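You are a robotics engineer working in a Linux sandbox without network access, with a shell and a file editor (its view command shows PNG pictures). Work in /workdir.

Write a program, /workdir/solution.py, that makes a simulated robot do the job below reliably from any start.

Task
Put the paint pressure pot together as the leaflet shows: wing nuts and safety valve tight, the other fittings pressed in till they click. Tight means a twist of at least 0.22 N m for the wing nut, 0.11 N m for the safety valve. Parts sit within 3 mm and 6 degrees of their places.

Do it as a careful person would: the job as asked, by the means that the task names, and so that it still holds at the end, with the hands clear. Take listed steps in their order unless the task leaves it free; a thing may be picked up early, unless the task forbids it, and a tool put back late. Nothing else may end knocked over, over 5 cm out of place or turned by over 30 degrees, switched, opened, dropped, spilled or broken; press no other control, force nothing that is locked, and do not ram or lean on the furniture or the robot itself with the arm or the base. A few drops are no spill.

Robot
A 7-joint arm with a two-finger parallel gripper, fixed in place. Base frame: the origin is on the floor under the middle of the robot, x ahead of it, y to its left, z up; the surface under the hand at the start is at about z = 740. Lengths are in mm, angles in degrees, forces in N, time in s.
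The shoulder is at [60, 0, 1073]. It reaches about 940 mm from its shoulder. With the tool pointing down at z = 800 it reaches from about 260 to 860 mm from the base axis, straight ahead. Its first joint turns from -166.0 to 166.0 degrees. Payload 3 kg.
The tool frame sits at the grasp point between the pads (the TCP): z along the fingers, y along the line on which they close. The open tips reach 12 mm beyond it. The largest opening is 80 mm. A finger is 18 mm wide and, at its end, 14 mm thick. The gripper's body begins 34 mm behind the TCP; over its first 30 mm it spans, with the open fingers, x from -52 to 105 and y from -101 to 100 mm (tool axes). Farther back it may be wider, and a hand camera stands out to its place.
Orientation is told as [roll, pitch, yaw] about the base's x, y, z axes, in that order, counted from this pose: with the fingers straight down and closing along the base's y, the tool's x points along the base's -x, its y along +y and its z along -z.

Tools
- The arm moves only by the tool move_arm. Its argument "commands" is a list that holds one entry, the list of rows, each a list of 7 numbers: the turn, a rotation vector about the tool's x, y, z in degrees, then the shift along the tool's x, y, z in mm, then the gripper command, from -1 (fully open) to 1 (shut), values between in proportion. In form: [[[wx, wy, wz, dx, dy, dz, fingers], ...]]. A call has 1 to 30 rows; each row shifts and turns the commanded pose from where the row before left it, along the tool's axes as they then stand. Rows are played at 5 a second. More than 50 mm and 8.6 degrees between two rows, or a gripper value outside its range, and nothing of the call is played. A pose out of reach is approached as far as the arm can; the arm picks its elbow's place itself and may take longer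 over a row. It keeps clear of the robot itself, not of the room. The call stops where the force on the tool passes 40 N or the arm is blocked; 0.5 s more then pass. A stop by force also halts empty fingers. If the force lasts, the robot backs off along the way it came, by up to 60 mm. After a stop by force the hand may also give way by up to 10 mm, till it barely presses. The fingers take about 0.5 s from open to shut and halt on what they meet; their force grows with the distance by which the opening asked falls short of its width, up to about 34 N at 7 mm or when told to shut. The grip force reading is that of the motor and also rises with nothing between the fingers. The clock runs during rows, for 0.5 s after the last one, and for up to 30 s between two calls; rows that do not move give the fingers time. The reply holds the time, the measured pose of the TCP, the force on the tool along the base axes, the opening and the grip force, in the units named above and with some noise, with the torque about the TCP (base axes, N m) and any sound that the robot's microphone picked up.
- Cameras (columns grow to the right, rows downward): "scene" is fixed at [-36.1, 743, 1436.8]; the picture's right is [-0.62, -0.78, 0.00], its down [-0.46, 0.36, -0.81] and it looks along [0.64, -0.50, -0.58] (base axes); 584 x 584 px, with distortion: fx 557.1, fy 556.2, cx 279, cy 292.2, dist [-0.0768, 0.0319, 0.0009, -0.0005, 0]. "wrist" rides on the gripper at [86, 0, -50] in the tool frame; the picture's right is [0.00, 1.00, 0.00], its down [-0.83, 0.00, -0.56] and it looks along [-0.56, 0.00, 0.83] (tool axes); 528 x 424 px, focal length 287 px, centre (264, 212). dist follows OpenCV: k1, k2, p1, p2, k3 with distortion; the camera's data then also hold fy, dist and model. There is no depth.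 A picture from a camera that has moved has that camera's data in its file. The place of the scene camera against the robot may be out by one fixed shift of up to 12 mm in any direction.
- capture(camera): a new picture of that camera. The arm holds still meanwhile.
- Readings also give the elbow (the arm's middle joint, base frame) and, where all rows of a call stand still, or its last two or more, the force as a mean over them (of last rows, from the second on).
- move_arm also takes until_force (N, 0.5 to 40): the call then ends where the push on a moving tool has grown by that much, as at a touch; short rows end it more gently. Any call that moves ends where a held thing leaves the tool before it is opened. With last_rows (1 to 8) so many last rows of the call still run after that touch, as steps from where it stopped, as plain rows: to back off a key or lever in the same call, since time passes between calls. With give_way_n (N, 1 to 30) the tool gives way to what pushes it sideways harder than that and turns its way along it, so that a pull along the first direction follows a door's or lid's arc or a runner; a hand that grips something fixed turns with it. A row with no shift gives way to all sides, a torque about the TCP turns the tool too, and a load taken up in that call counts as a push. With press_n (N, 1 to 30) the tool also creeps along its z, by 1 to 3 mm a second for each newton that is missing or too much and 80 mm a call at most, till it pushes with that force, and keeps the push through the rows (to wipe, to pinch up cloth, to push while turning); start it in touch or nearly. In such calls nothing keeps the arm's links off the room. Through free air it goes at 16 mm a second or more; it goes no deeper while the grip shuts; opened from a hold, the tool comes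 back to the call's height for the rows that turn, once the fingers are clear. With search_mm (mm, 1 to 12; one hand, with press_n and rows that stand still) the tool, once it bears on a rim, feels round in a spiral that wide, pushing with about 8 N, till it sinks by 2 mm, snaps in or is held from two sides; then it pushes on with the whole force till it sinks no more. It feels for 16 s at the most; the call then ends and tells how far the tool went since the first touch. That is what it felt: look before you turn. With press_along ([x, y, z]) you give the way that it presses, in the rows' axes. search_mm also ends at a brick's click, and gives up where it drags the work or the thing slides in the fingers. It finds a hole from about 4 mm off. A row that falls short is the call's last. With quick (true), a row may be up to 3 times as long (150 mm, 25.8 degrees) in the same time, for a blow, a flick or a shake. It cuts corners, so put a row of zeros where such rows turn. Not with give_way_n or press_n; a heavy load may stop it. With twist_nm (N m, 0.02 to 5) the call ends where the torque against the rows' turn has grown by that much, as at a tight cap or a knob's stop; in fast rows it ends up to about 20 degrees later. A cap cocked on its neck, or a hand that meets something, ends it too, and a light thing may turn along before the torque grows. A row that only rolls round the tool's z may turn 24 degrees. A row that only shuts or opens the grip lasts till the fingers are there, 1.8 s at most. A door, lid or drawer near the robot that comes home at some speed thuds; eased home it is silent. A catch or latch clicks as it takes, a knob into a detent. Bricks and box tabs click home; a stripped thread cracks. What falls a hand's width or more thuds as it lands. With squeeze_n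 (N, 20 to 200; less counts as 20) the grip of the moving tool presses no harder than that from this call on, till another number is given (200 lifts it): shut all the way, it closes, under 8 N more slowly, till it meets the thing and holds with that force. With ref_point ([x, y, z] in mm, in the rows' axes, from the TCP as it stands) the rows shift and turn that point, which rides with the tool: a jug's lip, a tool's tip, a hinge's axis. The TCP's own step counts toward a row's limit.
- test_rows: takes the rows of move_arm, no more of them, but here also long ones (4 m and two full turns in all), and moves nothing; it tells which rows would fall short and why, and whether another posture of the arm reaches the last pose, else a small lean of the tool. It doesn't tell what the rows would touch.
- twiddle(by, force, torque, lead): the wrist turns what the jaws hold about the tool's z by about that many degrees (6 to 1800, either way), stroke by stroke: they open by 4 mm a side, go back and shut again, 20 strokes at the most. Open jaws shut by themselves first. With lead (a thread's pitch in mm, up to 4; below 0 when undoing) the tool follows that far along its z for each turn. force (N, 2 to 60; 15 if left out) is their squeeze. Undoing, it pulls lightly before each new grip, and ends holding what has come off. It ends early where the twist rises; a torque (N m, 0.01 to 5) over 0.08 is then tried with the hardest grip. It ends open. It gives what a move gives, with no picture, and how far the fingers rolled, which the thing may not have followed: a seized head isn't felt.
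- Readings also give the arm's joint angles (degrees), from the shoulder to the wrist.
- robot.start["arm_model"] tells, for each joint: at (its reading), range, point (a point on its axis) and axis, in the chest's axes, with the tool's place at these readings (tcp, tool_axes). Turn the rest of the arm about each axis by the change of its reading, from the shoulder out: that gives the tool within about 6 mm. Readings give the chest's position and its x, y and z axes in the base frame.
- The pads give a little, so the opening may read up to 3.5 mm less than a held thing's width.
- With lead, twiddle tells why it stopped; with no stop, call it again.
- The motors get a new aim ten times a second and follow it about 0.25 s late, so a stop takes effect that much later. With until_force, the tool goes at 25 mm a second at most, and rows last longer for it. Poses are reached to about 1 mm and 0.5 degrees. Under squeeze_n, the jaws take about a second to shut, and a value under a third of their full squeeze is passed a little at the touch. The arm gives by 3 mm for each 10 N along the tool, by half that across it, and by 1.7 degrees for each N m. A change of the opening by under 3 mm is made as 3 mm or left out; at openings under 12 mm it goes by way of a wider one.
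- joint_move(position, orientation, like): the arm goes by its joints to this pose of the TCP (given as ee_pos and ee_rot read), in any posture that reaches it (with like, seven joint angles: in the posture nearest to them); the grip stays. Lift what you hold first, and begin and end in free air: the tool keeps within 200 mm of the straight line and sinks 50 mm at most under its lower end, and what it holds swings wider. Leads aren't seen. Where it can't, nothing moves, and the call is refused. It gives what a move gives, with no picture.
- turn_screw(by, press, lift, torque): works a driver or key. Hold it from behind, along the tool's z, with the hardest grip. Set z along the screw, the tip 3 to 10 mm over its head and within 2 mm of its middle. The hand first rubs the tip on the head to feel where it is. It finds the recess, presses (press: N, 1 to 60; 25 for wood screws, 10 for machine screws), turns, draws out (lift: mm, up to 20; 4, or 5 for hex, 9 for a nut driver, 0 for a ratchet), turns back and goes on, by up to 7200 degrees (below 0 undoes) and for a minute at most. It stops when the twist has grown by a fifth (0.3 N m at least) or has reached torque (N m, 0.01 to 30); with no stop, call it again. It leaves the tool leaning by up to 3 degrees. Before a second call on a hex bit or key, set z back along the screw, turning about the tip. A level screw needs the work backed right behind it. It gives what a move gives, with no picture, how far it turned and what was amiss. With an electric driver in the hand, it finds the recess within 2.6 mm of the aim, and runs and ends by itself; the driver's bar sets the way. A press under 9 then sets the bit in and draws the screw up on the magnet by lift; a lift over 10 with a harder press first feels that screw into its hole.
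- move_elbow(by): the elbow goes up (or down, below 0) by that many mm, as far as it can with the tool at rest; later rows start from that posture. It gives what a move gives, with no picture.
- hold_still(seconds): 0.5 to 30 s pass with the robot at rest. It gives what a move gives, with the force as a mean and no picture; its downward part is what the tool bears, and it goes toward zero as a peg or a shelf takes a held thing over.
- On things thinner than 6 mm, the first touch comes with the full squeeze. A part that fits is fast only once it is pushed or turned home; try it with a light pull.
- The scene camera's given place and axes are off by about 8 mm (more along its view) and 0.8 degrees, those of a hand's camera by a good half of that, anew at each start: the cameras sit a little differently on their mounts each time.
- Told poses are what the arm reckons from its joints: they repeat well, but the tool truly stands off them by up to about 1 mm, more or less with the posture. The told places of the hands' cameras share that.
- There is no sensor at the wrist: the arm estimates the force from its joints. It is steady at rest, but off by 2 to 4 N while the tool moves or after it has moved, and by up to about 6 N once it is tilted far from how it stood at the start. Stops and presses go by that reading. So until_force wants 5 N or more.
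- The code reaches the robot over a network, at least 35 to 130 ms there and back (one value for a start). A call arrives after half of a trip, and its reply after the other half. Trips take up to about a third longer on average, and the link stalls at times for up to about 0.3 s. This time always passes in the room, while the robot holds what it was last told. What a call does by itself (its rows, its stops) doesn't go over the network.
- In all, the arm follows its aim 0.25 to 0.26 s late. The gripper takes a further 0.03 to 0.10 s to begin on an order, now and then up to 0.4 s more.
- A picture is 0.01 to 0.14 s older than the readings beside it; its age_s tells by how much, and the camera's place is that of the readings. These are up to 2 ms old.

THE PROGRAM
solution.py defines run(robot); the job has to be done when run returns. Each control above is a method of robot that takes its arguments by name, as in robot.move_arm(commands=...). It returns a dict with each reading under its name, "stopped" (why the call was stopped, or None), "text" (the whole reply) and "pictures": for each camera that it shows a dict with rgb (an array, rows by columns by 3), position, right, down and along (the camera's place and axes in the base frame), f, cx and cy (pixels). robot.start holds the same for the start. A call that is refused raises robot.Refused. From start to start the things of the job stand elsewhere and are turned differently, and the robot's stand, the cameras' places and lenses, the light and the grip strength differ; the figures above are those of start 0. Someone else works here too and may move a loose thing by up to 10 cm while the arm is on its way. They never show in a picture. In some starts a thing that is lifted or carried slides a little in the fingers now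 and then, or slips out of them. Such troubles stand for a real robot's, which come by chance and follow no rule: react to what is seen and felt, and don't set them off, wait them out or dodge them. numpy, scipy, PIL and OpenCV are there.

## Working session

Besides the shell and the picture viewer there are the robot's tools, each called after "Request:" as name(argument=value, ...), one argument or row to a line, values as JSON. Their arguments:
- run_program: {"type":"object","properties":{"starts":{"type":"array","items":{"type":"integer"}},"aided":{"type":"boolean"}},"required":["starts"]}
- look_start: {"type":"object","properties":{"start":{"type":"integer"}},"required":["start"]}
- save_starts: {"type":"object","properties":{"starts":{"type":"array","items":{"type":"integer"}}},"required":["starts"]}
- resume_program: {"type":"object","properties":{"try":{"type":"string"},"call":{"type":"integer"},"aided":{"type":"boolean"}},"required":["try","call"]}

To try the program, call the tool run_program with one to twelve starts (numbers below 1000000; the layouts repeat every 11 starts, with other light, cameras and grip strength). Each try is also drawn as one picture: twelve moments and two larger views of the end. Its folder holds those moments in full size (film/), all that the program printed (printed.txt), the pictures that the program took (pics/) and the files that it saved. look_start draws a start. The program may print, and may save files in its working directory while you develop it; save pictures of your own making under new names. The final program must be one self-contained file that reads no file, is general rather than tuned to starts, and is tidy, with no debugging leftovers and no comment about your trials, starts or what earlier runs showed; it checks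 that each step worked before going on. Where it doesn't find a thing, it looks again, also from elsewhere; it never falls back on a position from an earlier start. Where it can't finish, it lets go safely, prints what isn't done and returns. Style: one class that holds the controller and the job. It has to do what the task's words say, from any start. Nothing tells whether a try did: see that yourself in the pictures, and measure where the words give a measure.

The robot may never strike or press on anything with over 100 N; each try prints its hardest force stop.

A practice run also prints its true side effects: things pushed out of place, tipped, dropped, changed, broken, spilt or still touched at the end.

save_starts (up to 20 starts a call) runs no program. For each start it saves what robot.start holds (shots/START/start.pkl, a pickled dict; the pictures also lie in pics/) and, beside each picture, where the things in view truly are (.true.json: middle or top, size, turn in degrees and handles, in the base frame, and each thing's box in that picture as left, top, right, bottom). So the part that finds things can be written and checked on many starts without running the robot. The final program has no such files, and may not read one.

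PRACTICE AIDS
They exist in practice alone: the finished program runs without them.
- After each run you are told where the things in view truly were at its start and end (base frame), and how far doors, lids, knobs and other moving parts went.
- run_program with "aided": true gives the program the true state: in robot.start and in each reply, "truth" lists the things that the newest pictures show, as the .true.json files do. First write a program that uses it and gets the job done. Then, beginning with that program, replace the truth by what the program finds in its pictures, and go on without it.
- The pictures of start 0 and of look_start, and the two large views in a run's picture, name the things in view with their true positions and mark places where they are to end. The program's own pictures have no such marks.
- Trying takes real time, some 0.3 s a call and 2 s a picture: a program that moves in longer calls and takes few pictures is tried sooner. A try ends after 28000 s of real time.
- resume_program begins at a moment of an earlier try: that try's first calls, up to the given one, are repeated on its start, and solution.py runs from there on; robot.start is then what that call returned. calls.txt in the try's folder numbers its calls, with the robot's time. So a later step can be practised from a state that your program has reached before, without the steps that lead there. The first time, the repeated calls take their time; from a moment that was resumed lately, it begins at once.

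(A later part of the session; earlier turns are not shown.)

```bash
cd /workdir; cat src/f_job.py; cat devtail.py devhooks.py dv.py
```

```text
    # ------------------------------------------------------------ taking parts

    def seat_of(self, part):
        return self.part(part.on).pose @ frame(*part.seat)

    def plan_seat(self, part, hold):
        """The tool's pose at which a part, held like that, is let go on its seat; None if there is none."""
        seat = shifted(self.seat_of(part), UP * part.stop)
        tools = [seat @ frame(yaw=yaw) @ inverse(hold) for yaw in range(0, 360, 360 if part.kind == "lid" else 10)]
        tools = [tool for tool in tools
                 if self.in_reach(tool) and self.in_reach(shifted(tool, UP * (part.entry - part.stop + 12)))]
        tools.sort(key=lambda tool: abs(self.posture(tool)[6] - 45))
        return next((tool for margin in (7, 4, 2, 0.5) for tool in tools
                     if self.has_room(shifted(tool, UP), part.width + 8, margin, part)), None)

    def upright_grips(self, part):
        """Ways to take a standing part, as (cost, tool pose, opening)."""
        pose = levelled(part.pose) if tilt(part.pose) < 6 else part.pose
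        for yaw, lean, side in product(range(0, 360, 180 if part.kind == "nut" else 15), range(-24, 25, 4), (1, -1)):
            if side > 0 or part.wall:
                yield (2 * abs(lean), pose @ frame(yaw=yaw) @ pointing(0, side * part.wall, part.grip, 0, lean),
                       part.width + (14 if part.kind == "lid" else 20))

    def lying_grips(self, part):
        """Ways to take a lying nut. The best is by the tips of its wings, with these towards the camera."""
        for along, turn, rise, lean in product((17, 14, 9, 4), (0, 10, -10, 20, -20, *range(40, 321, 20)),
                                               (0, 3), (0, 15, -15, 30, -30)):
            point = place(part.pose, (0, 0, along))
            tool = pointing(*point, heading(-part.pose[:3, 2]) + turn, lean)
            ground = np.nanmax([*ground_under(self.board, place(part.pose, [(0, 0, 3)])), point[2] - 11])
            tool = raised_to(tool, ground + rise + 0.5 + FINGERTIP * np.cos(np.radians(lean))
                             + 10 * np.sin(np.radians(abs(lean))))
            direct = along > 12 and abs(turn) <= 20 and lean <= 0
            yield abs(wrapped(turn, 180)) * 0.4 + abs(lean) * 0.3 + 17 - along + 3 * rise + 50 * (not direct), tool, 54

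    def plan_grip(self, part):
        standing, options = tilt(part.pose) < 45, []
        twist = self.posture(self.tool)[6]
        for cost, tool, width in self.upright_grips(part) if standing else self.lying_grips(part):
            if self.in_reach(tool):
                cost += 0.02 * abs(self.posture(tool)[6] - twist) + 0.02 * abs(self.posture(tool)[6] - 45)
                options += [(cost + extra, tool, width, margin) for extra, margin in ((0, 6), (6, 3), (14, 1.5))]
        for _, tool, width, margin in sorted(options, key=lambda option: option[0]):
            ways = ((tool, width), (tool, min(width, part.width)), (tool @ frame(z=-25), width))
            if (all(self.has_room(pose, gap, margin, part) for pose, gap in ways)
                    and (not standing or self.plan_seat(part, inverse(tool) @ part.pose) is not None)):
                return tool, width
        raise RuntimeError(f"the hand can't get at the {part.kind}")

    def approach(self, part):
        """Brings the hand over a part until a last look finds it where it was thought to be."""
        for attempt in range(8):
            if part.pose is None:
                self.survey(*((-170, 0), (-60, 90))[attempt % 2], fallen=True)
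                continue
            tool, self.width = self.plan_grip(part)
            self.travel(self.drawn_in(shifted(tool, UP * (100 if SHAPES[part.kind][0].size > 50 else 60))))
            if self.locate(part):
                closer, self.width = self.plan_grip(part)
                if apart(tool, closer) < 12 and norm(turn_of(inverse(tool) @ closer)) < 35:
                    return closer
        raise RuntimeError(f"the {part.kind} can't be found")

    def pick(self, part):
        tool = self.approach(part)
        self.move(tool @ frame(z=-40))
        self.settle(tool @ frame(z=-18), pace=15)
        if not self.creep(tool):
            raise RuntimeError(f"the fingers met something beside the {part.kind}")
        self.set_fingers(0)
        standing = tilt(part.pose) < 45
        if abs(self.opening - part.width) > 3 and standing or self.opening < 1.5:
            raise RuntimeError(f"the fingers closed to {self.opening} mm on the {part.kind}")
        self.held, self.hold = part, inverse(self.tool) @ part.pose
        if standing:
            self.hold = turned(self.hold, swing(self.hold[:3, 2], self.hold[:3, 2] * (1, 0, 1)), (0, 0, 0))
            self.hold[1, 3] = np.sign(self.hold[1, 3]) * part.wall
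        self.move(shifted(self.tool, UP * 20), pace=10)

    def free_spot(self, tools):
        """A clear place on the board for the hand to go through these poses, given as from the origin."""
        spots = [self.board @ frame(x, y) for x in range(-180, 121, 15) for y in range(-420, 421, 15)]
        spots.sort(key=lambda spot: apart(spot, self.tool) + 2 * apart(spot, self.board @ frame(-110, 240)))
        for spot in spots:
            if not touches([(ELBOW_ROOM, spot)], self.bodies(), 2):
                for twist in (105, 75, 135, 45, 0, -60):
                    turned_spot = frame(*spot[:3, 3], self.azimuth(spot) + twist)
                    poses = [turned_spot @ tool for tool in tools]
                    if (self.in_reach(turned_spot @ pointing(z=80))
                            and all(self.in_reach(pose) and self.has_room(pose, 60, 3) for pose in poses)):
                        return turned_spot
        raise RuntimeError("there is no free place on the board")

    def let_go(self, width):
        part, self.held = self.held, None
        part.pose = self.tool @ self.hold
        self.set_fingers(width)

    def put_down(self):
        """Sets the held part down on a free place, as it hangs, and turned so that it is easy to take again."""
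        part = self.held
        hanging = self.tool @ self.hold
        turn = frame(yaw=-heading(-hanging[:3, 2] if tilt(hanging) > 45 else -self.tool[:3, 0]))
        tool = turn @ shifted(self.tool, -self.tool[:3, 3])
        tool = shifted(tool, -UP * min(place(tool @ self.hold, skin_of(SHAPES[part.kind]))[:, 2].min(), -FINGERTIP))
        tool = self.free_spot([shifted(tool, 3 * UP)]) @ tool
        self.travel(shifted(tool, UP * 15))
        self.creep(shifted(tool, -UP * 3), pace=1.5, force=6)
        self.let_go(self.opening + 16)
        self.move(shifted(self.tool, UP * 40))

    def stand_up(self, nut):
        """Leans the hand over and drags the nut's foot on the board, so that it swivels upright between the pads."""
        lean = 50 + tilt(frame(pitch=-90) @ FINGERS_DOWN @ self.hold) * 0
        pivot = place(self.hold, (0, 0, 15)) * (1, 0, 1)
        arc = [pointing(17.2 * (np.sin(angle) + 0.49), 0, 17.2 * np.cos(angle) - 0.8, 0, lean)
               for angle in np.radians([10, 0, -15, -30, -36])]
        arc = [shifted(pose, -2 * pose[:3, 3] * (1, 0, 0)) @ frame(*-pivot) for pose in arc]
        spot = self.free_spot([arc[0], shifted(arc[-1], 2 * UP)])
        arc = [spot @ pose for pose in arc]
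        self.travel(shifted(spot @ pointing(), arc[0][:3, 3] - spot[:3, 3] + UP * 60))
        self.move(shifted(arc[0], UP * 40))
        self.settle(shifted(arc[0], UP * 8), pace=15)
        self.creep(shifted(arc[0], -UP * 5), pace=1.2, force=5)
        self.play([shifted(pose, self.tool[:3, 3] - arc[0][:3, 3])
                   for start, end in zip(arc, arc[1:]) for pose in self.line(start, end, 1.5)])
        self.let_go(60)
        nut.pose = spot @ frame(yaw=90)
        self.move(shifted(self.tool, UP * 50), self.overhead(spot[:3, 3], spot[2, 3] + 80, self.posture(self.tool)[6]))

    def fetch(self, part):
        """Takes a part up so that it hangs upright in the hand."""
        for _ in range(6):
            self.pick(part)
            if tilt(part.pose) < 45:
                return
            if self.opening > 36 and self.hold[0, 2] > 0.8 and place(self.hold, (0, 0, 12))[0] < 0:
                self.stand_up(part)
            else:
                self.put_down()
        raise RuntimeError(f"the {part.kind} won't stand up")

    # ------------------------------------------------------------ fitting them

    def aimed(self, part, height):
        """The tool's pose, near its present one, that holds the part in line with its seat, that far above it."""
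        seat, now = self.seat_of(part) @ frame(z=height), self.tool @ self.hold
        if part.kind == "lid":
            return seat @ inverse(self.hold)
        return shifted(turned(self.tool, swing(now[:3, 2], seat[:3, 2]), now[:3, 3]), seat[:3, 3] - now[:3, 3])

    def above_seat(self, part):
        return place(inverse(self.seat_of(part)), (self.tool @ self.hold)[:3, 3])[2]

    def bring(self, part):
        """Carries the held part to just over its seat and lines it up there by sight."""
        self.look_at_hold(self.look())
        tool = self.plan_seat(part, self.hold)
        if tool is None:
            self.put_down()
            raise RuntimeError(f"the {part.kind} can't be fitted as it is held")
        self.travel(shifted(tool, UP * (part.entry - part.stop + 12)))
        view = self.look()
        self.look_at_hold(view)
        self.look_at_pot(view)
        self.settle(self.aimed(part, part.entry + 4), pace=5)

    def lower(self, part):
        """Lowers the held part till it is home, feeling for the hole if it comes to rest on the rim."""
        for radius in (3, 5, None):
            if self.above_seat(part) > part.entry:
                self.creep(self.aimed(part, part.stop if part.entry < 50 else part.entry - 12), pace=2, force=7)
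            if part.stop + 8 < self.above_seat(part) < part.entry - 5:
                self.creep(shifted(self.tool, UP * (part.stop + 6 - self.above_seat(part))), pace=5)
                self.creep(shifted(self.tool, UP * (part.stop - self.above_seat(part))), pace=2)
            if self.above_seat(part) < part.stop + 3.5:
                return
            if radius is None or part.wall:
                raise RuntimeError(f"the {part.kind} doesn't go in")
            self.play([self.tool] * 3, press_n=5, search_mm=radius)

    def press_home(self, part):
        """Presses a push fit in till it clicks."""
        for force in (21, 28):
            self.play([self.tool] * 10, press_n=force)
            clicked = "heard" in self.reply
            self.play([shifted(self.tool, UP * 0.5 * force)] * 2)
            if clicked:
                return
        raise RuntimeError(f"the {part.kind} didn't click")

    def insert(self, part):
        self.bring(part)
        self.lower(part)
        if part.kind in PUSH_FITS:
            self.press_home(part)
        self.let_go(self.opening + 8)
        part.placed = True
        part.pose = shifted(part.pose, self.seat_of(part)[:3, 3] - part.pose[:3, 3])

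    def tighten(self, part, slowly=False):
        """Screws a nut or the valve down, stroke by stroke, till the twist stops the wrist twice in the same place.

        The valve is gripped. The jaws only fork a nut's hub and push its wings, which allows the hand to lean.
        """
        nut = part.kind == "nut"
        period, lag, closed, opened, sink = (180, 35, 20, 52, 0) if nut else (60, 0, 0, 34, 1.3)
        centre = place(self.seat_of(part), (0, 0, 20.5 if nut else 27))
        outward = frame(yaw=heading(centre - self.shoulder))
        lean = next(lean for lean in (-angle * outward[:3, 1] for angle in range(30))
                    if self.in_reach(self.pose_of(np.array([*centre, *lean, 45]))))

        def pose_at(twist):
            return self.pose_of(np.array([*centre, *lean, twist]))

        def stroke(first, last, pace, depth=0.0):
            shares = np.linspace(0, 1, 2 + int(abs(last - first) / pace))
            return [pose_at(first + share * (last - first)) @ frame(z=share * depth) for share in shares]

        face = heading(part.pose[:3, 0]) - heading(centre - self.shoulder) if nut else self.posture(self.tool)[6]
        stopped_at = None
        self.width = opened
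        if apart(self.tool, pose_at(0)) > 15:
            self.travel(shifted(pose_at(wrapped(face - 60, period) + 60), UP * 30))
            face = self.posture(self.tool)[6]
        self.set_fingers(opened)
        self.settle(pose_at(self.posture(self.tool)[6]), pace=8)
        for count in range(26):
            twist = self.posture(self.tool)[6]
            first = face if slowly and face > -25 else face + period * ((185 - face) // period)
            self.play(stroke(twist, first, 23))
            self.set_fingers(closed)
            pace = 4 if slowly else 10 if count > (8 if nut else 2) else 22
            free = self.play(stroke(first, max(-95, first - 28 * pace), pace, sink), twist_nm=0.5)
            twist = self.posture(self.tool)[6]
            self.set_fingers(opened)
            if not free and slowly and first - twist < lag + 25:
                part.pose = frame(*self.seat_of(part)[:3, 3], twist + lag + heading(centre - self.shoulder))
                return
            face, slowly = twist + lag, not free
        raise RuntimeError(f"the {part.kind} doesn't get tight")

    def inspect(self, part):
        """Lifts the hand off a fitted part and sees whether it sits on its seat."""
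        self.move(self.drawn_in(shifted(self.tool, UP * 55)), pace=20)
        view = self.look()
        self.look_at_pot(view) if part.kind != "lid" else None
        score, pose = self.refit(part, [view], part.pose, (2, 2, 2, 1, 1, 10 if part.kind != "lid" else 1))
        return score, pose

    def assemble(self, part):
        if not part.placed:
            if self.held is not part:
                self.fetch(part)
            self.insert(part)
        if part.kind in ("nut", "valve"):
            self.tighten(part)
        self.inspect(part)

    def run(self):
        self.find_board()
        self.calibrate()
        self.survey()
        for part in self.parts:
            self.assemble(part)


def run(robot):
    PotAssembly(robot).run()


# ======== DEV TAIL
import pickle, time, os, traceback
np.set_printoptions(precision=1, suppress=True, linewidth=200)
SKIP = ('text', 'time_s', 'ee_pos', 'ee_rot', 'ft_force', 'wrist_torque', 'opening', 'gripper_force', 'joint angles', 'elbow',
        "joints allow a turn about the tool's z of", 'chest position', 'chest axes', 'pictures', 'truth', 'mean force', 'stops so far')
NAMES = dict(pot='pressure pot', liner='pot liner', gasket='lid gasket', lid='pot lid', nut='wing nut', valve='safety valve',
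             tube='pickup tube', gauge='pressure gauge', regulator='air regulator', knob='regulator knob')
def desc(T):
    return 'None' if T is None else '%s t%.1f y%.1f' % (T[:3, 3], tilt(T), heading(T[:3, 0]))
class Spy:
    def __init__(s, robot): s.r = robot; s.start = robot.start; s.Refused = robot.Refused; s.n = 0; s.truth = []; s.log = open('moves.txt', 'w')
    def __getattr__(s, name):
        def call(**k):
            s.n += 1
            l = getattr(s.r, name)(**k); s.last = l
            if l.get('truth') is not None: s.truth = l['truth']
            if 'ee_pos' in l:
                print(s.n, name[:4], len(k['commands'][0]) if 'commands' in k else '', {a: b for a, b in k.items() if a != 'commands'} or '', 't', l['time_s'], l['ee_pos'], l['ee_rot'], 'F', l['ft_force'], 'T', l['wrist_torque'], 'op', l['opening'], l['gripper_force'],
                      np.round(l['joint angles']).astype(int).tolist(), {a: str(b)[:90] for a, b in l.items() if a not in SKIP and b is not None} or '', file=s.log, flush=True)
            else: print(s.n, name, str(l.get('text'))[:150].replace('\n', ' ') if name != 'capture' else '', file=s.log, flush=True)
            return l
        return call
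class Dev(PotAssembly):
    depth = 0
    def say(s, *a):
        print('[%d]' % s.robot.n, *a, flush=True); print('#', *a, file=s.robot.log, flush=True)
    def look(s, *a, **k):
        v = super().look(*a, **k); l = s.robot.last
        pickle.dump(dict(l['pictures']['wrist'], pose=(v.tool[:3, 3], v.tool[:3, :3]), opening=s.opening, truth=l.get('truth'), mount=s.mount, board=s.board,
                         things=[(t.kind, t.pose) for t in [s.pot, *s.parts]], held=s.held and s.held.kind, hold=s.hold), open('v%04d.pkl' % s.robot.n, 'wb'))
        return v
    def err(s, kind, T):
        if T is None: return ''
        P = skin_of(SHAPES[kind]); c = place(T, (P.min(0) + P.max(0)) / 2)
        L = [t for t in s.robot.truth if t['name'] == NAMES[kind]]
        if not L: return ''
        t = min(L, key=lambda t: norm(t['centre'] - c))
        return 'ERR %s (true t%s y%s)' % (c - t['centre'], t['tilt'], t['yaw'])
    def save(s, tag):
        pickle.dump({k: v for k, v in s.__dict__.items() if k != 'robot'}, open('state%04d.pkl' % s.robot.n, 'wb')); s.say('STATE', tag, 't', s.reply['time_s'], 'cpu %.0f' % time.process_time())
exec(open('/workdir/devhooks.py').read())
def run(robot):
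    spy = Spy(robot)
    if 'arm_model' in robot.start and robot.start['time_s'] < 0.2: job = Dev(spy)
    else:
        f = open('/workdir/resume.txt').read().strip()
        job = Dev.__new__(Dev); job.__dict__.update(pickle.load(open(f, 'rb'))); job.robot = spy; spy.n = int(f[-8:-4])
    try: job.dev_run()
    except Exception: traceback.print_exc(); print(traceback.format_exc())
import builtins
LOG = open('log.txt', 'w')
def say(s, *a, loud=False):
    line = ' '.join(str(x) for x in ('[%d]' % s.robot.n, *a))
    print(line, file=LOG, flush=True); print('#', line, file=s.robot.log, flush=True)
    if loud: print(line, flush=True)
Dev.say = say
def trace(name, after):
    base = getattr(PotAssembly, name)
    def f(s, *a, **k):
        try: r = base(s, *a, **k)
        except RuntimeError as e:
            if not getattr(e, 'told', 0): s.say('TROUBLE in', name, e, loud=True); e.told = 1
            raise
        s.say(name, *after(s, r, *a)); return r
    setattr(Dev, name, f)
def rel(s, part, T): return (inverse(s.seat_of(part)) @ T)
trace('calibrate', lambda s, r: (desc(s.pot.pose), s.err('pot', s.pot.pose), 'mount', s.mount[:3, 3], turn_of(s.mount).round(2).tolist()))
trace('survey', lambda s, r, *a: ['%s %s;' % (p.kind, None if p.pose is None else (place(inverse(s.board), p.pose[:3, 3]).round().tolist(), round(tilt(p.pose)))) for p in s.parts if not p.placed])
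trace('refit', lambda s, r, p, *a: (p.kind, '%.2f' % r[0], desc(r[1])))
trace('hunt', lambda s, r, p, *a: (p.kind, np.round([x[0] for x in r[:6]], 2).tolist()))
trace('locate', lambda s, r, p: (p.kind, r, desc(p.pose), s.err(p.kind, p.pose)))
trace('plan_grip', lambda s, r, p: (p.kind, s.posture(r[0]), r[1]))
trace('pick', lambda s, r, p: (p.kind, 'op', s.opening, 'hold', s.hold[:3, 3], s.hold[:3, 2].round(2).tolist()))
trace('look_at_hold', lambda s, r, v: ('%.2f' % r, s.hold[:3, 3], swing(-UP, s.hold[:3, 2]), s.err(s.held.kind, v.tool @ s.hold)))
trace('look_at_pot', lambda s, r, v: (desc(s.pot.pose), s.err('pot', s.pot.pose)))
trace('stand_up', lambda s, r, p: (desc(p.pose),))
trace('put_down', lambda s, r: ())
trace('bring', lambda s, r, p: (desc(rel(s, p, s.tool @ s.hold)),))
trace('lower', lambda s, r, p: (desc(rel(s, p, s.tool @ s.hold)), s.reply['ft_force']))
trace('press_home', lambda s, r, p: (desc(rel(s, p, s.tool @ s.hold)), s.reply['ft_force']))
trace('tighten', lambda s, r, p, *a: (p.kind, desc(p.pose)))
trace('inspect', lambda s, r, p: (p.kind, desc(rel(s, p, r[1])), s.err(p.kind, r[1])))
def dev_run(s):
    if s.board is None:
        s.find_board(); s.calibrate(); s.survey(); s.done = 0; s.save('survey')
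    for p in s.parts[s.done:STOP]:
        s.assemble(p); s.done += 1; s.save(p.kind)
Dev.dev_run = dev_run
STOP = 4
"""dev helpers on top of the src parts"""
import glob,pickle,sys,json
for f in sorted(glob.glob('/workdir/src/[a-c]_*.py')): exec(compile(open(f).read(),f,'exec'))
np.set_printoptions(precision=2,suppress=True,linewidth=170)
D0=np.array([3.37,-2.42,-4.42,-0.05,0.27,-0.21])
def mount(d): return shifted(turned(np.eye(4),d[3:]),d[:3])
def pk(f,d=D0):
    p=pickle.load(open(f,'rb')); v=make_view(p); v.pose=v.told@mount(d); v.name=f.split('/')[-1]
    v.tool=np.eye(4); v.tool[:3,3],v.tool[:3,:3]=p['pose']; v.opening=p.get('opening',80); v.truth=p.get('truth'); return v
def overlay(v,things,sc=2,crop=None,flip=True):
    im=cv2.resize((255*(v.rgb[...,::-1]/255.)**.7).astype(np.uint8),None,fx=sc,fy=sc,interpolation=cv2.INTER_CUBIC)
    for i,(sh,T) in enumerate(things):
        P,N,_=contour(v,sh,T,[t for j,t in enumerate(things) if j!=i],gap=3)
        if len(P)<2: continue
        uv=project(v,P)[0]; m,c=nearest_edges(v,uv,N,1.5); g=c*np.exp(-.5*(m/.9)**2)
        for u,k in zip(uv,g): cv2.circle(im,tuple(np.clip(((u+.5)*sc-.5)*16,-1e5,1e5).astype(int).tolist()),11,(0,255,0) if k>.4 else (255,0,255),-1,cv2.LINE_AA,4)
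    if crop is not None:
        c=((project(v,np.array(crop[0],float))[0])*sc).astype(int); h=crop[1]
        im=cv2.copyMakeBorder(im,h,h,h,h,cv2.BORDER_CONSTANT); c=np.clip(c,0,v.size*sc).astype(int); im=im[c[1]:c[1]+2*h,c[0]:c[0]+2*h]
    return np.ascontiguousarray(im[::-1,::-1]) if flip and v.size[0]!=v.size[1] else im
def sheet(ims,cols,out='/tmp/m.png',labels=None):
    ims=list(ims)
    for im,l in zip(ims,labels or []): cv2.putText(im,str(l),(3,13),0,.45,(255,255,0),1,cv2.LINE_AA)
    while len(ims)%cols: ims.append(ims[0]*0)
    cv2.imwrite(out,np.vstack([np.hstack(ims[i:i+cols]) for i in range(0,len(ims),cols)]))
def desc(T): return '%s tilt %.1f yaw %.1f'%(T[:3,3].round(1),tilt(T),heading(T[:3,0]))
NAMES = dict(pot='pressure pot', liner='pot liner', gasket='lid gasket', lid='pot lid', nut='wing nut', valve='safety valve',
             tube='pickup tube', gauge='pressure gauge', regulator='air regulator', knob='regulator knob')
def lv(f,mount=None):
    p=pickle.load(open(f,'rb')); v=make_view(p); v.p=p; v.pose=v.told@(p['mount'] if mount is None else mount); v.name=f.split('/')[-2][4:]+'/'+f[-8:-4]; v.n=int(f[-8:-4])
    v.tool=np.eye(4); v.tool[:3,3],v.tool[:3,:3]=p['pose']; v.opening=p['opening']; v.truth=p['truth'] or []
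    v.screens=[(fingers(round(v.opening)-2),v.tool),(PALM[:1],v.tool)]; return v
def dataset(run):
    fs=sorted(glob.glob(run+'/v0*.pkl')); last=pickle.load(open(fs[-1],'rb'))
    return [lv(f,last['mount']) for f in fs],last['board']
def truepose(kind,t):
    P=skin_of(SHAPES[kind]); m=(P.min(0)+P.max(0))/2
    R=frame(yaw=t['yaw']+(0 if kind=='nut' else 90),roll=t['tilt'] if kind=='nut' else 0)
    return shifted(R,np.array(t['centre'])-R[:3,:3]@m)
def plain(v,c,h,sc):
    return overlay(v,[],sc,(c,h))
```

View /workdir/runs/020_start0/film.png

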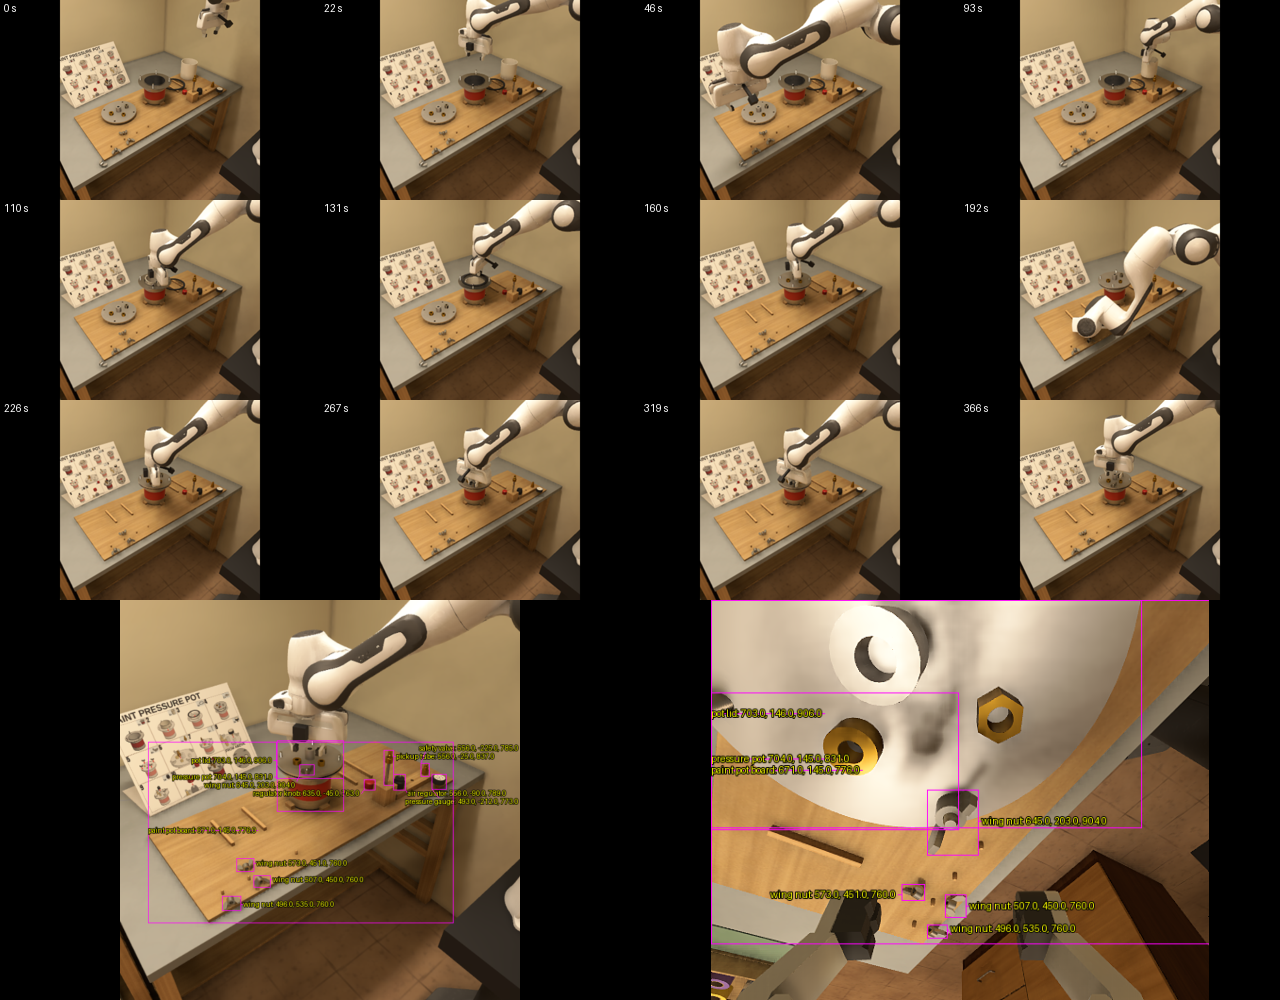

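```bash
cd /workdir; sed -n '/^86 /,$p' runs/020_start0/moves.txt | grep -v '^#' | sed -e 's/move //' -e "s/'twist_nm': 0.5/tw/" | cut -c1-230 | head -110
```

```text
86 19  t 167.8 [479.0, 604.6, 812.5] [0.1, 0.1, 127.2] F [0.0, -2.1, -0.7] T [0.31, 0.24, -0.05] op 53.5 0.1 [33, 58, 31, 76, -32, 55, -56] 
87 capture 
88 4  t 170.9 [482.1, 605.8, 793.4] [0.2, 0.0, 107.5] F [0.6, -0.8, -0.2] T [0.2, 0.0, -0.05] op 53.5 0.0 [36, 59, 27, 75, -29, 53, -38] 
89 3  t 172.1 [481.4, 605.8, 770.8] [-0.2, -0.3, 107.0] F [-0.5, -1.6, 0.1] T [0.12, 0.01, 0.05] op 53.5 0.1 [36, 61, 26, 74, -30, 51, -38] 
90 2  t 173.1 [481.5, 605.9, 770.8] [0.2, 0.0, 107.0] F [-0.5, -1.3, 0.0] T [0.07, -0.07, 0.07] op 53.5 0.1 [36, 61, 26, 74, -30, 52, -38] 
91 8 {'until_force': 9} t 175.3 [482.0, 605.3, 752.8] [0.2, 0.0, 107.0] F [0.3, -0.2, -0.4] T [-0.11, -0.03, 0.14] op 53.5 0.0 [37, 63, 26, 73, -30, 51, -38] 
92 1  t 176.8 [481.8, 605.3, 752.4] [0.0, 0.3, 107.0] F [0.2, -0.8, -0.2] T [0.07, 0.07, 0.07] op 40.5 34.2 [37, 63, 26, 73, -30, 51, -38] 
93 4  t 178.2 [481.7, 605.4, 772.4] [0.0, 0.3, 107.0] F [0.2, -0.1, -2.3] T [0.07, 0.09, -0.02] op 40.5 34.5 [37, 61, 26, 74, -30, 52, -38] 
94 15  t 182.0 [590.6, 365.1, 829.6] [-0.3, -0.2, 140.1] F [-0.2, -1.0, -1.5] T [0.16, 0.17, 0.0] op 40.5 34.2 [4, 41, 34, 104, -32, 44, -86] 
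95 8  t 184.2 [590.2, 365.5, 810.7] [0.3, 50.2, 140.5] F [0.2, -1.7, -1.3] T [0.29, 0.06, 0.07] op 40.5 33.5 [37, 42, 9, 103, -73, 60, -43] 
96 4  t 185.6 [590.4, 365.3, 778.4] [-0.2, 49.6, 140.4] F [-1.7, -2.2, -0.2] T [0.21, -0.08, 0.31] op 40.5 34.5 [36, 46, 10, 101, -75, 59, -41] 
97 2  t 186.6 [590.3, 365.4, 778.3] [-0.2, 50.1, 139.9] F [-0.9, -2.2, -0.4] T [0.28, 0.0, 0.23] op 40.5 34.2 [36, 46, 10, 101, -75, 60, -41] 
98 11 {'until_force': 5} t 189.1 [589.6, 365.7, 770.8] [-0.2, 50.1, 139.9] F [-0.9, -1.8, -0.5] T [0.13, -0.15, 0.39] op 40.5 34.4 [36, 47, 10, 100, -75, 60, -40] {'stopped': 'stopped in row 10: the force on the tool changed by as
99 10  t 191.7 [582.0, 372.9, 770.5] [0.4, 50.3, 140.6] F [2.2, -6.1, 6.1] T [0.23, -0.16, 0.06] op 40.5 34.3 [37, 47, 10, 100, -75, 60, -40] 
100 1  t 193.1 [581.7, 373.0, 770.5] [0.4, 50.3, 140.6] F [0.0, -2.6, -1.2] T [0.33, -0.08, 0.08] op 60.5 0.0 [37, 47, 10, 100, -75, 60, -40] 
101 10  t 195.7 [582.9, 370.9, 828.9] [0.0, -0.2, 140.2] F [-0.7, -0.8, -1.5] T [0.2, 0.06, -0.09] op 60.5 0.1 [4, 41, 33, 105, -31, 44, -86] 
102 15  t 199.6 [584.1, 371.1, 827.8] [0.3, -0.1, 50.1] F [-1.0, -1.0, -0.3] T [0.07, -0.16, 0.05] op 36.5 0.0 [19, 37, 17, 106, -15, 40, -5] 
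103 capture 
104 2  t 202.2 [574.8, 376.2, 809.0] [-0.2, -0.1, 49.1] F [-0.3, -1.1, -0.5] T [0.27, -0.07, -0.05] op 36.5 0.0 [21, 38, 16, 106, -16, 37, -2] 
105 3  t 203.4 [574.4, 376.2, 786.6] [-0.2, 0.4, 48.6] F [-0.7, -0.7, -0.6] T [0.07, -0.01, 0.11] op 36.5 0.0 [22, 41, 15, 105, -17, 36, -2] 
106 2  t 204.4 [575.2, 377.0, 786.2] [0.3, -0.1, 49.1] F [-0.9, -1.0, -1.4] T [0.15, -0.03, 0.1] op 36.5 0.0 [21, 41, 15, 106, -17, 36, -2] 
107 2  t 205.4 [575.2, 376.1, 787.1] [-0.2, -0.1, 48.6] F [-1.0, -0.9, -1.0] T [0.14, -0.01, -0.02] op 36.5 0.0 [22, 41, 15, 106, -17, 35, -2] 
108 2  t 206.4 [574.7, 376.5, 787.1] [0.3, -0.1, 49.1] F [0.1, -0.3, -1.0] T [-0.04, 0.04, -0.16] op 36.5 0.1 [21, 41, 15, 106, -17, 36, -2] 
109 8 {'until_force': 9} t 208.6 [574.7, 376.8, 768.6] [-0.2, -0.1, 48.6] F [1.1, -0.7, -1.1] T [-0.05, 0.16, 0.1] op 36.5 0.1 [22, 43, 14, 105, -18, 34, -1] 
110 1  t 209.6 [574.6, 376.8, 768.4] [-0.2, -0.1, 48.6] F [1.2, -1.0, -0.7] T [-0.04, 0.17, 0.1] op 16.1 33.8 [22, 43, 14, 105, -18, 34, -1] 
111 4  t 211.0 [574.2, 376.7, 788.2] [-0.3, 0.3, 48.6] F [-0.5, -1.0, -0.8] T [0.1, -0.02, -0.11] op 16.1 34.4 [22, 41, 15, 106, -17, 36, -2] 
112 capture 
113 14  t 214.6 [646.1, 203.3, 936.9] [0.1, -0.2, 59.9] F [-0.7, -1.4, -1.4] T [0.29, 0.0, 0.09] op 16.1 34.3 [4, 22, 16, 111, -8, 48, -36] 
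114 capture 
115 3  t 216.1 [645.9, 204.7, 929.5] [0.0, -0.7, 60.4] F [0.2, -0.9, -0.6] T [0.15, 0.05, 0.18] op 16.1 33.6 [4, 22, 16, 111, -8, 47, -36] 
116 2  t 217.1 [645.2, 205.4, 929.6] [0.1, -0.2, 59.9] F [0.0, -1.5, -1.0] T [0.2, -0.02, 0.02] op 16.1 33.7 [4, 23, 16, 111, -8, 48, -35] 
117 2  t 218.1 [645.5, 203.9, 929.3] [0.1, -0.2, 59.9] F [0.2, -1.4, -1.1] T [0.13, 0.03, -0.01] op 16.1 34.0 [4, 23, 16, 111, -8, 48, -35] 
118 2  t 219.1 [645.4, 205.2, 929.1] [0.1, -0.7, 59.9] F [-0.4, -0.9, -1.3] T [0.07, -0.08, 0.1] op 16.1 34.5 [4, 22, 16, 111, -8, 47, -36] 
119 6 {'until_force': 7} t 220.7 [645.5, 205.8, 926.1] [-0.1, -0.6, 59.9] F [-0.3, -1.9, -0.1] T [0.14, -0.08, 0.14] op 16.1 34.1 [4, 23, 16, 111, -8, 47, -35] {'stopped': 'stopped in row 5: the force on the tool changed by as muc
120 3 {'press_n': 5, 'search_mm': 3} t 226.4 [646.1, 202.3, 916.4] [0.1, -0.4, 59.8] F [0.7, -0.5, 0.0] T [0.01, 0.03, 0.26] op 16.1 34.5 [4, 24, 16, 111, -8, 46, -35] {'stopped': 'stopped in row 3: it sank and bears again, or is 
121 1  t 227.6 [646.0, 202.4, 916.3] [0.1, -0.4, 59.8] F [-0.1, -0.5, -0.4] T [0.05, 0.06, 0.26] op 24.1 0.0 [4, 24, 16, 111, -8, 46, -35] 
122 1  t 228.6 [646.0, 202.4, 916.3] [0.1, -0.4, 59.8] F [-0.2, -0.4, -0.2] T [0.04, 0.05, 0.27] op 52.1 0.1 [4, 24, 16, 111, -8, 46, -35] 
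123 2  t 229.6 [645.7, 205.4, 913.6] [0.1, -0.4, 59.8] F [0.0, -0.8, -0.2] T [0.15, -0.01, 0.08] op 52.1 0.0 [4, 24, 16, 111, -9, 46, -35] 
124 2  t 230.6 [645.3, 204.9, 913.6] [-0.3, 0.2, 60.3] F [0.0, -0.3, -0.6] T [0.04, -0.08, 0.03] op 52.1 0.1 [4, 24, 16, 111, -10, 46, -35] 
125 2  t 231.6 [645.5, 204.9, 913.6] [0.1, 0.1, 59.8] F [0.3, -0.1, -0.6] T [0.02, 0.03, -0.03] op 52.1 0.0 [4, 24, 16, 111, -9, 46, -35] 
126 2  t 232.7 [645.5, 204.9, 913.7] [0.1, 0.1, 59.8] F [0.3, -0.2, -0.9] T [0.05, 0.03, -0.04] op 52.1 0.1 [4, 24, 16, 111, -9, 46, -35] 
127 1  t 233.7 [645.5, 204.6, 913.5] [0.1, 0.1, 59.8] F [0.8, -0.3, -0.8] T [0.01, 0.01, -0.01] op 20.2 0.4 [4, 24, 16, 111, -9, 46, -35] 
128 8 {tw} t 235.9 [646.0, 204.7, 913.1] [-0.2, 0.0, -75.8] F [-1.4, -2.8, -1.8] T [0.09, -0.01, 0.03] op 20.2 0.2 [25, 24, -6, 111, 3, 46, 93] 
129 1  t 236.9 [646.1, 205.2, 913.5] [-0.1, 0.0, -75.6] F [-0.7, -0.1, -1.2] T [0.09, -0.05, 0.04] op 52.2 0.0 [25, 24, -6, 111, 3, 46, 93] 
130 11  t 239.7 [645.8, 205.7, 913.2] [0.1, 0.0, 140.0] F [-0.2, -1.5, -2.0] T [0.16, 0.09, -0.15] op 52.2 0.1 [-7, 26, 28, 111, -17, 47, -110] 
131 1  t 240.7 [645.9, 205.5, 913.2] [0.1, 0.0, 139.3] F [-0.2, -1.4, -1.4] T [0.2, 0.09, -0.16] op 20.2 0.2 [-7, 26, 28, 111, -17, 47, -109] 
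132 11 {tw} t 244.0 [644.5, 204.7, 913.6] [0.3, 0.0, -75.7] F [1.1, -1.2, -1.7] T [0.22, -0.01, -0.09] op 21.1 0.6 [25, 23, -6, 112, 3, 45, 93] 
133 1  t 245.0 [645.3, 204.8, 913.7] [0.4, 0.0, -75.7] F [0.2, -1.0, -0.8] T [0.12, 0.02, -0.07] op 51.9 0.1 [25, 23, -6, 112, 3, 45, 93] 
134 11  t 247.8 [645.4, 205.1, 913.2] [0.4, 0.1, 139.6] F [-0.9, -1.6, -0.9] T [0.14, 0.01, 0.06] op 51.9 0.1 [-7, 26, 28, 111, -17, 47, -109] 
135 1  t 248.8 [645.6, 204.9, 913.2] [0.4, 0.1, 139.4] F [-0.9, -1.6, -0.9] T [0.16, 0.01, 0.07] op 20.0 0.1 [-7, 26, 28, 111, -17, 47, -109] 
136 11 {tw} t 251.7 [645.0, 205.3, 913.9] [0.2, 0.4, -76.0] F [-0.9, -2.1, -1.6] T [0.13, -0.01, -0.14] op 20.2 0.3 [25, 23, -6, 112, 4, 45, 93] 
137 1  t 252.7 [645.0, 205.3, 913.9] [0.1, 0.3, -75.8] F [-1.0, -1.8, -0.6] T [0.14, -0.04, -0.14] op 52.1 0.0 [25, 23, -6, 111, 4, 46, 92] 
138 11  t 255.5 [646.1, 204.8, 914.0] [-0.1, 0.2, 139.4] F [0.4, -0.9, -0.4] T [0.05, 0.17, -0.15] op 52.1 0.0 [-6, 26, 28, 111, -16, 47, -109] 
139 1  t 256.5 [645.9, 204.8, 913.6] [0.0, 0.2, 138.8] F [-0.1, -1.0, -0.8] T [0.04, 0.06, -0.1] op 20.2 0.1 [-6, 26, 27, 111, -16, 47, -109] 
140 11 {tw} t 259.2 [645.6, 205.1, 913.6] [-0.3, 0.2, -75.9] F [-0.8, -3.3, -0.8] T [0.22, -0.13, 0.1] op 20.2 0.1 [26, 24, -7, 111, 4, 46, 92] 
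141 1  t 260.2 [645.5, 205.1, 913.4] [-0.3, 0.2, -75.6] F [0.0, -1.9, -0.9] T [0.18, 0.01, 0.12] op 52.1 0.1 [26, 24, -7, 111, 4, 46, 92] 
142 11  t 263.1 [645.9, 204.5, 913.5] [0.0, 0.3, 139.4] F [0.5, -1.1, 0.0] T [0.01, 0.15, -0.11] op 52.1 0.1 [-6, 26, 27, 111, -16, 47, -109] 
143 1  t 264.1 [645.8, 204.8, 913.5] [0.0, 0.3, 139.2] F [0.5, -1.4, 0.4] T [0.05, 0.26, 0.08] op 20.2 0.1 [-6, 26, 27, 111, -16, 47, -109] 
144 11 {tw} t 266.9 [645.5, 205.1, 913.2] [0.0, 0.2, -76.2] F [0.3, -1.7, 0.2] T [0.25, 0.07, 0.02] op 20.2 0.2 [26, 24, -7, 111, 4, 46, 93] 
145 1  t 267.9 [645.5, 205.3, 913.2] [0.0, 0.2, -75.9] F [0.6, -1.2, 0.2] T [0.26, 0.07, 0.0] op 52.1 0.1 [26, 23, -7, 111, 4, 46, 92] 
146 11  t 270.7 [645.9, 205.1, 913.7] [0.0, 0.0, 139.4] F [-0.3, -0.6, -2.5] T [0.04, 0.14, -0.06] op 52.1 0.1 [-6, 26, 27, 111, -16, 47, -110] 
147 1  t 272.1 [645.8, 205.2, 913.7] [0.0, 0.0, 139.2] F [0.0, -1.2, -1.8] T [0.13, 0.23, 0.0] op 20.2 0.1 [-6, 26, 27, 111, -16, 47, -110] 
148 11 {tw} t 275.4 [645.8, 205.2, 913.4] [0.2, -0.1, -76.3] F [-0.2, -1.4, -0.6] T [0.21, 0.09, 0.06] op 19.7 0.1 [26, 23, -7, 111, 4, 45, 93] 
149 1  t 276.4 [645.8, 205.2, 913.4] [0.2, -0.1, -75.7] F [-0.2, -1.5, -1.1] T [0.24, 0.08, 0.05] op 51.8 0.1 [26, 23, -7, 111, 4, 45, 92] 
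150 11  t 279.2 [645.0, 205.1, 913.9] [0.0, 0.1, 138.8] F [1.0, -0.8, -0.5] T [0.14, 0.17, -0.01] op 51.8 0.1 [-6, 26, 27, 111, -16, 47, -109] 
151 1  t 280.2 [644.9, 205.2, 913.9] [0.0, 0.0, 138.5] F [0.6, -1.0, -0.3] T [0.15, 0.13, -0.01] op 19.7 0.1 [-6, 26, 27, 111, -16, 47, -109] 
152 11 {tw} t 283.0 [645.9, 204.8, 913.1] [-0.3, 0.3, -76.0] F [-0.9, -1.4, -0.3] T [-0.09, 0.07, 0.07] op 20.2 1.2 [26, 24, -7, 111, 4, 46, 92] 
153 1  t 284.0 [645.9, 204.8, 913.1] [-0.3, 0.3, -75.9] F [-0.5, -1.1, -0.9] T [-0.09, 0.05, 0.01] op 51.9 0.0 [26, 24, -7, 111, 4, 46, 92] 
154 11  t 286.8 [645.3, 204.7, 913.8] [0.0, 0.5, 139.5] F [-0.3, -1.8, 0.2] T [0.27, 0.19, -0.07] op 51.9 0.1 [-6, 26, 27, 111, -16, 47, -110] 
155 1  t 287.8 [645.3, 204.6, 913.7] [0.0, 0.4, 139.1] F [-0.6, -1.6, -0.1] T [0.17, 0.17, -0.03] op 20.0 0.0 [-6, 26, 27, 111, -16, 46, -109] 
156 11 {tw} t 290.6 [645.8, 204.7, 913.4] [-0.2, 0.2, -76.3] F [-1.0, -3.4, -0.8] T [-0.05, -0.18, -0.01] op 20.2 0.4 [26, 24, -8, 111, 4, 46, 93] 
157 1  t 291.6 [645.7, 205.4, 913.5] [-0.2, 0.2, -75.5] F [-0.4, -1.1, -0.6] T [0.08, -0.12, -0.06] op 52.2 0.0 [26, 24, -7, 111, 4, 46, 92] 
158 11  t 294.4 [646.0, 204.9, 913.5] [-0.2, 0.3, 139.2] F [-0.2, -1.2, -0.9] T [0.26, 0.04, -0.01] op 52.2 0.1 [-6, 26, 27, 111, -16, 46, -110] 
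159 1  t 295.4 [645.6, 205.1, 913.3] [-0.2, 0.3, 138.5] F [0.2, -0.9, -0.9] T [0.28, -0.03, -0.05] op 20.2 0.1 [-6, 26, 26, 111, -16, 46, -109] 
160 11 {tw} t 298.8 [645.2, 205.3, 913.5] [-0.3, 0.3, -75.4] F [0.0, -1.3, -0.3] T [0.17, -0.02, -0.01] op 20.4 0.1 [26, 24, -7, 111, 4, 46, 92] 
161 1  t 299.8 [645.2, 205.3, 913.5] [-0.3, 0.3, -75.4] F [-0.3, -1.4, -0.4] T [0.18, -0.05, -0.03] op 52.4 0.1 [26, 24, -7, 111, 4, 46, 92] 
162 11  t 302.6 [645.8, 204.5, 914.2] [0.1, 0.4, 139.9] F [-0.3, -1.0, 0.0] T [0.05, 0.17, -0.09] op 52.4 0.1 [-6, 26, 27, 111, -16, 47, -110] 
163 1  t 303.6 [645.9, 204.4, 913.9] [0.1, 0.3, 139.7] F [-0.2, -1.3, -0.5] T [0.12, 0.31, -0.02] op 20.4 0.0 [-6, 26, 27, 111, -16, 47, -110] 
164 23 {tw} t 309.3 [645.0, 205.7, 913.2] [-0.1, 0.4, -76.0] F [0.7, -1.1, -0.3] T [0.25, 0.14, -0.09] op 19.7 0.0 [26, 24, -7, 111, 5, 46, 92] 
165 1  t 310.3 [645.0, 205.6, 913.3] [-0.1, 0.4, -76.0] F [0.7, -1.1, -0.4] T [0.26, 0.15, -0.1] op 51.8 0.1 [26, 24, -7, 111, 5, 46, 92] 
166 11  t 313.1 [646.1, 204.5, 913.5] [0.1, 0.1, 139.8] F [0.1, -1.0, -1.4] T [0.08, 0.16, -0.11] op 51.8 0.1 [-6, 26, 27, 111, -16, 47, -110] 
167 1  t 314.1 [646.1, 204.8, 913.9] [0.1, 0.1, 138.9] F [0.5, -0.7, -1.6] T [-0.08, 0.17, -0.14] op 19.7 0.1 [-6, 26, 27, 111, -16, 47, -109] 
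168 23 {tw} t 319.3 [645.5, 204.8, 913.0] [-0.1, -0.3, -75.9] F [-0.3, -0.8, -1.9] T [0.01, -0.05, -0.07] op 20.2 0.6 [26, 24, -8, 111, 4, 46, 93] 
169 1  t 320.5 [645.4, 204.8, 913.0] [-0.1, -0.3, -75.7] F [-0.6, -1.0, -1.8] T [0.03, -0.02, -0.1] op 51.9 0.1 [26, 24, -8, 111, 4, 46, 93] 
170 11  t 323.3 [645.7, 205.0, 913.5] [-0.2, 0.1, 139.6] F [0.1, -0.2, -0.2] T [0.08, 0.07, -0.01] op 51.9 0.0 [-6, 26, 27, 111, -16, 46, -110] 
171 1  t 324.3 [645.5, 205.1, 913.4] [-0.2, 0.1, 139.4] F [-0.2, -0.5, -0.3] T [0.15, 0.09, -0.03] op 20.0 0.0 [-6, 26, 27, 111, -16, 46, -110] 
172 23 {tw} t 329.5 [645.8, 204.6, 913.2] [0.1, 0.0, -75.8] F [0.6, -1.1, 0.2] T [-0.01, 0.1, 0.0] op 20.2 1.3 [26, 24, -7, 111, 4, 46, 92] 
173 1  t 330.5 [645.7, 204.7, 913.2] [0.1, 0.0, -75.7] F [0.4, -0.4, -0.2] T [0.0, 0.08, -0.04] op 52.1 0.1 [26, 24, -7, 111, 4, 46, 92] 
174 11  t 333.3 [645.5, 206.0, 913.8] [-0.1, 0.0, 139.6] F [0.9, -1.0, -1.2] T [0.04, 0.14, -0.03] op 52.1 0.0 [-6, 26, 27, 111, -16, 47, -110] 
175 1  t 334.3 [645.6, 206.0, 914.1] [-0.1, -0.1, 139.3] F [0.5, -1.1, -1.4] T [0.16, 0.08, 0.04] op 20.2 0.1 [-6, 26, 27, 111, -16, 47, -110] 
176 23 {tw} t 339.9 [648.3, 205.3, 912.9] [0.2, 0.0, -74.1] F [9.7, 2.3, -1.9] T [0.07, -0.09, 1.12] op 22.4 21.6 [26, 24, -7, 111, 4, 46, 91] 
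177 1  t 341.7 [648.7, 205.5, 912.8] [0.2, 0.0, -73.5] F [-0.1, -0.3, -1.3] T [-0.04, 0.1, 0.09] op 52.5 0.0 [26, 24, -7, 111, 4, 46, 90] 
178 11  t 344.5 [642.2, 204.1, 914.1] [0.3, -0.3, 139.0] F [0.7, -2.1, 0.1] T [0.37, 0.24, -0.05] op 52.5 0.1 [-6, 25, 27, 111, -15, 47, -110] 
179 1  t 345.5 [643.3, 205.7, 914.5] [0.2, -0.3, 139.1] F [3.3, 1.0, -0.6] T [0.23, 0.0, -0.08] op 21.0 2.0 [-6, 26, 26, 111, -15, 47, -110] 
180 23 {tw} t 350.7 [647.0, 196.7, 911.0] [0.0, -0.4, -76.2] F [5.1, -11.3, -5.2] T [-0.02, 0.07, 0.28] op 20.2 0.1 [26, 24, -8, 112, 4, 45, 92] 
181 1  t 352.3 [646.6, 196.8, 911.0] [-0.1, -0.4, -76.1] F [0.0, -0.5, 0.1] T [0.16, 0.03, -0.14] op 51.7 0.1 [26, 24, -8, 112, 4, 45, 92] 
182 11  t 355.1 [644.0, 212.6, 915.5] [0.0, 0.1, 139.8] F [-0.1, -0.6, -0.4] T [0.03, 0.15, -0.14] op 51.7 0.1 [-5, 26, 27, 111, -16, 47, -110] 
183 1  t 356.1 [643.8, 213.9, 915.4] [-0.3, 0.0, 139.3] F [2.8, 3.9, -1.3] T [0.04, 0.16, -0.13] op 25.3 26.2 [-5, 26, 27, 111, -15, 47, -109] 
184 23 {tw} t 357.4 [645.9, 202.4, 913.9] [0.0, -0.2, 109.7] F [2.8, 0.6, -1.7] T [0.14, 0.33, 0.09] op 17.6 1.3 [-1, 25, 22, 111, -12, 46, -83] {'stopped': 'stopped in row 5: the held thing left the tool; the commanded pose is no
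185 1  t 358.4 [645.9, 202.3, 913.8] [0.0, -0.2, 109.7] F [0.6, -0.7, -0.7] T [0.06, 0.4, 0.07] op 51.7 0.1 [-1, 25, 22, 111, -12, 46, -83] 
186 3  t 359.6 [645.3, 204.6, 913.8] [0.1, 0.0, 145.4] F [-1.5, -0.4, -2.2] T [0.06, -0.15, 0.0] op 51.7 0.1 [-6, 26, 28, 111, -16, 47, -116] 
187 1  t 361.1 [643.6, 210.2, 914.0] [0.2, -0.4, 144.8] F [-4.0, 10.0, -0.8] T [-0.25, 0.12, -0.48] op 25.9 30.0 [-6, 26, 28, 110, -16, 48, -115] 
188 29 {tw} t 363.5 [644.8, 203.6, 912.1] [0.0, -0.1, 119.7] F [-2.6, -0.8, 2.4] T [0.05, 0.09, -0.12] op 16.7 4.8 [-3, 25, 23, 111, -13, 46, -92] {'stopped': 'stopped in row 8: the held thing left the tool; the commanded pose is 
189 1  t 364.5 [644.9, 203.8, 912.1] [0.0, -0.1, 119.8] F [-0.2, -0.6, -1.5] T [0.04, 0.09, 0.02] op 51.9 0.0 [-3, 25, 23, 111, -13, 46, -92] 
190 4  t 365.9 [644.8, 203.7, 966.9] [0.0, -0.1, 119.8] F [0.6, -1.2, -0.7] T [0.13, 0.11, -0.12] op 51.9 0.0 [-4, 20, 25, 110, -10, 52, -94] 
191 capture 
```

```bash
cd /workdir; cat > x1.py <<'E'
import numpy as np
def run(robot):
    def go(rolls, width, **k):
        l = robot.move_arm(commands=[[[0,0,float(w),0,0,0,1-width/40] for w in rolls]], **k)
        print(len(rolls), sum(rolls), l['time_s'], l['ee_pos'], l['ee_rot'][2], 'F', l['ft_force'], 'Tz', l['wrist_torque'][2], 'op', l['opening'], l['gripper_force'], l['stopped'], l.get('heard',''))
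        return l
    def nut():
        l = robot.capture(camera='wrist')
        print('   ', [(t['name'][-3:], t['centre'], t['yaw']) for t in l['truth'] if t['name'] in ('wing nut','pressure pot') and t['centre'][2]>800])
    go([15]*8, 20); nut()
    go([0], 52); go([-20]*9, 52); go([0], 20); nut()
    go([10]*12, 20); nut()
    l = go([4]*30, 20, twist_nm=0.5); nut()
    go([0,0,0], 20)
    for i in range(5):
        go([3,0], 20); nut()
    go([-4]*5, 20); nut()
    go([0], 52); go([-5]*2, 52)
E
cp x1.py solution.py
```

```text
(no output)
```

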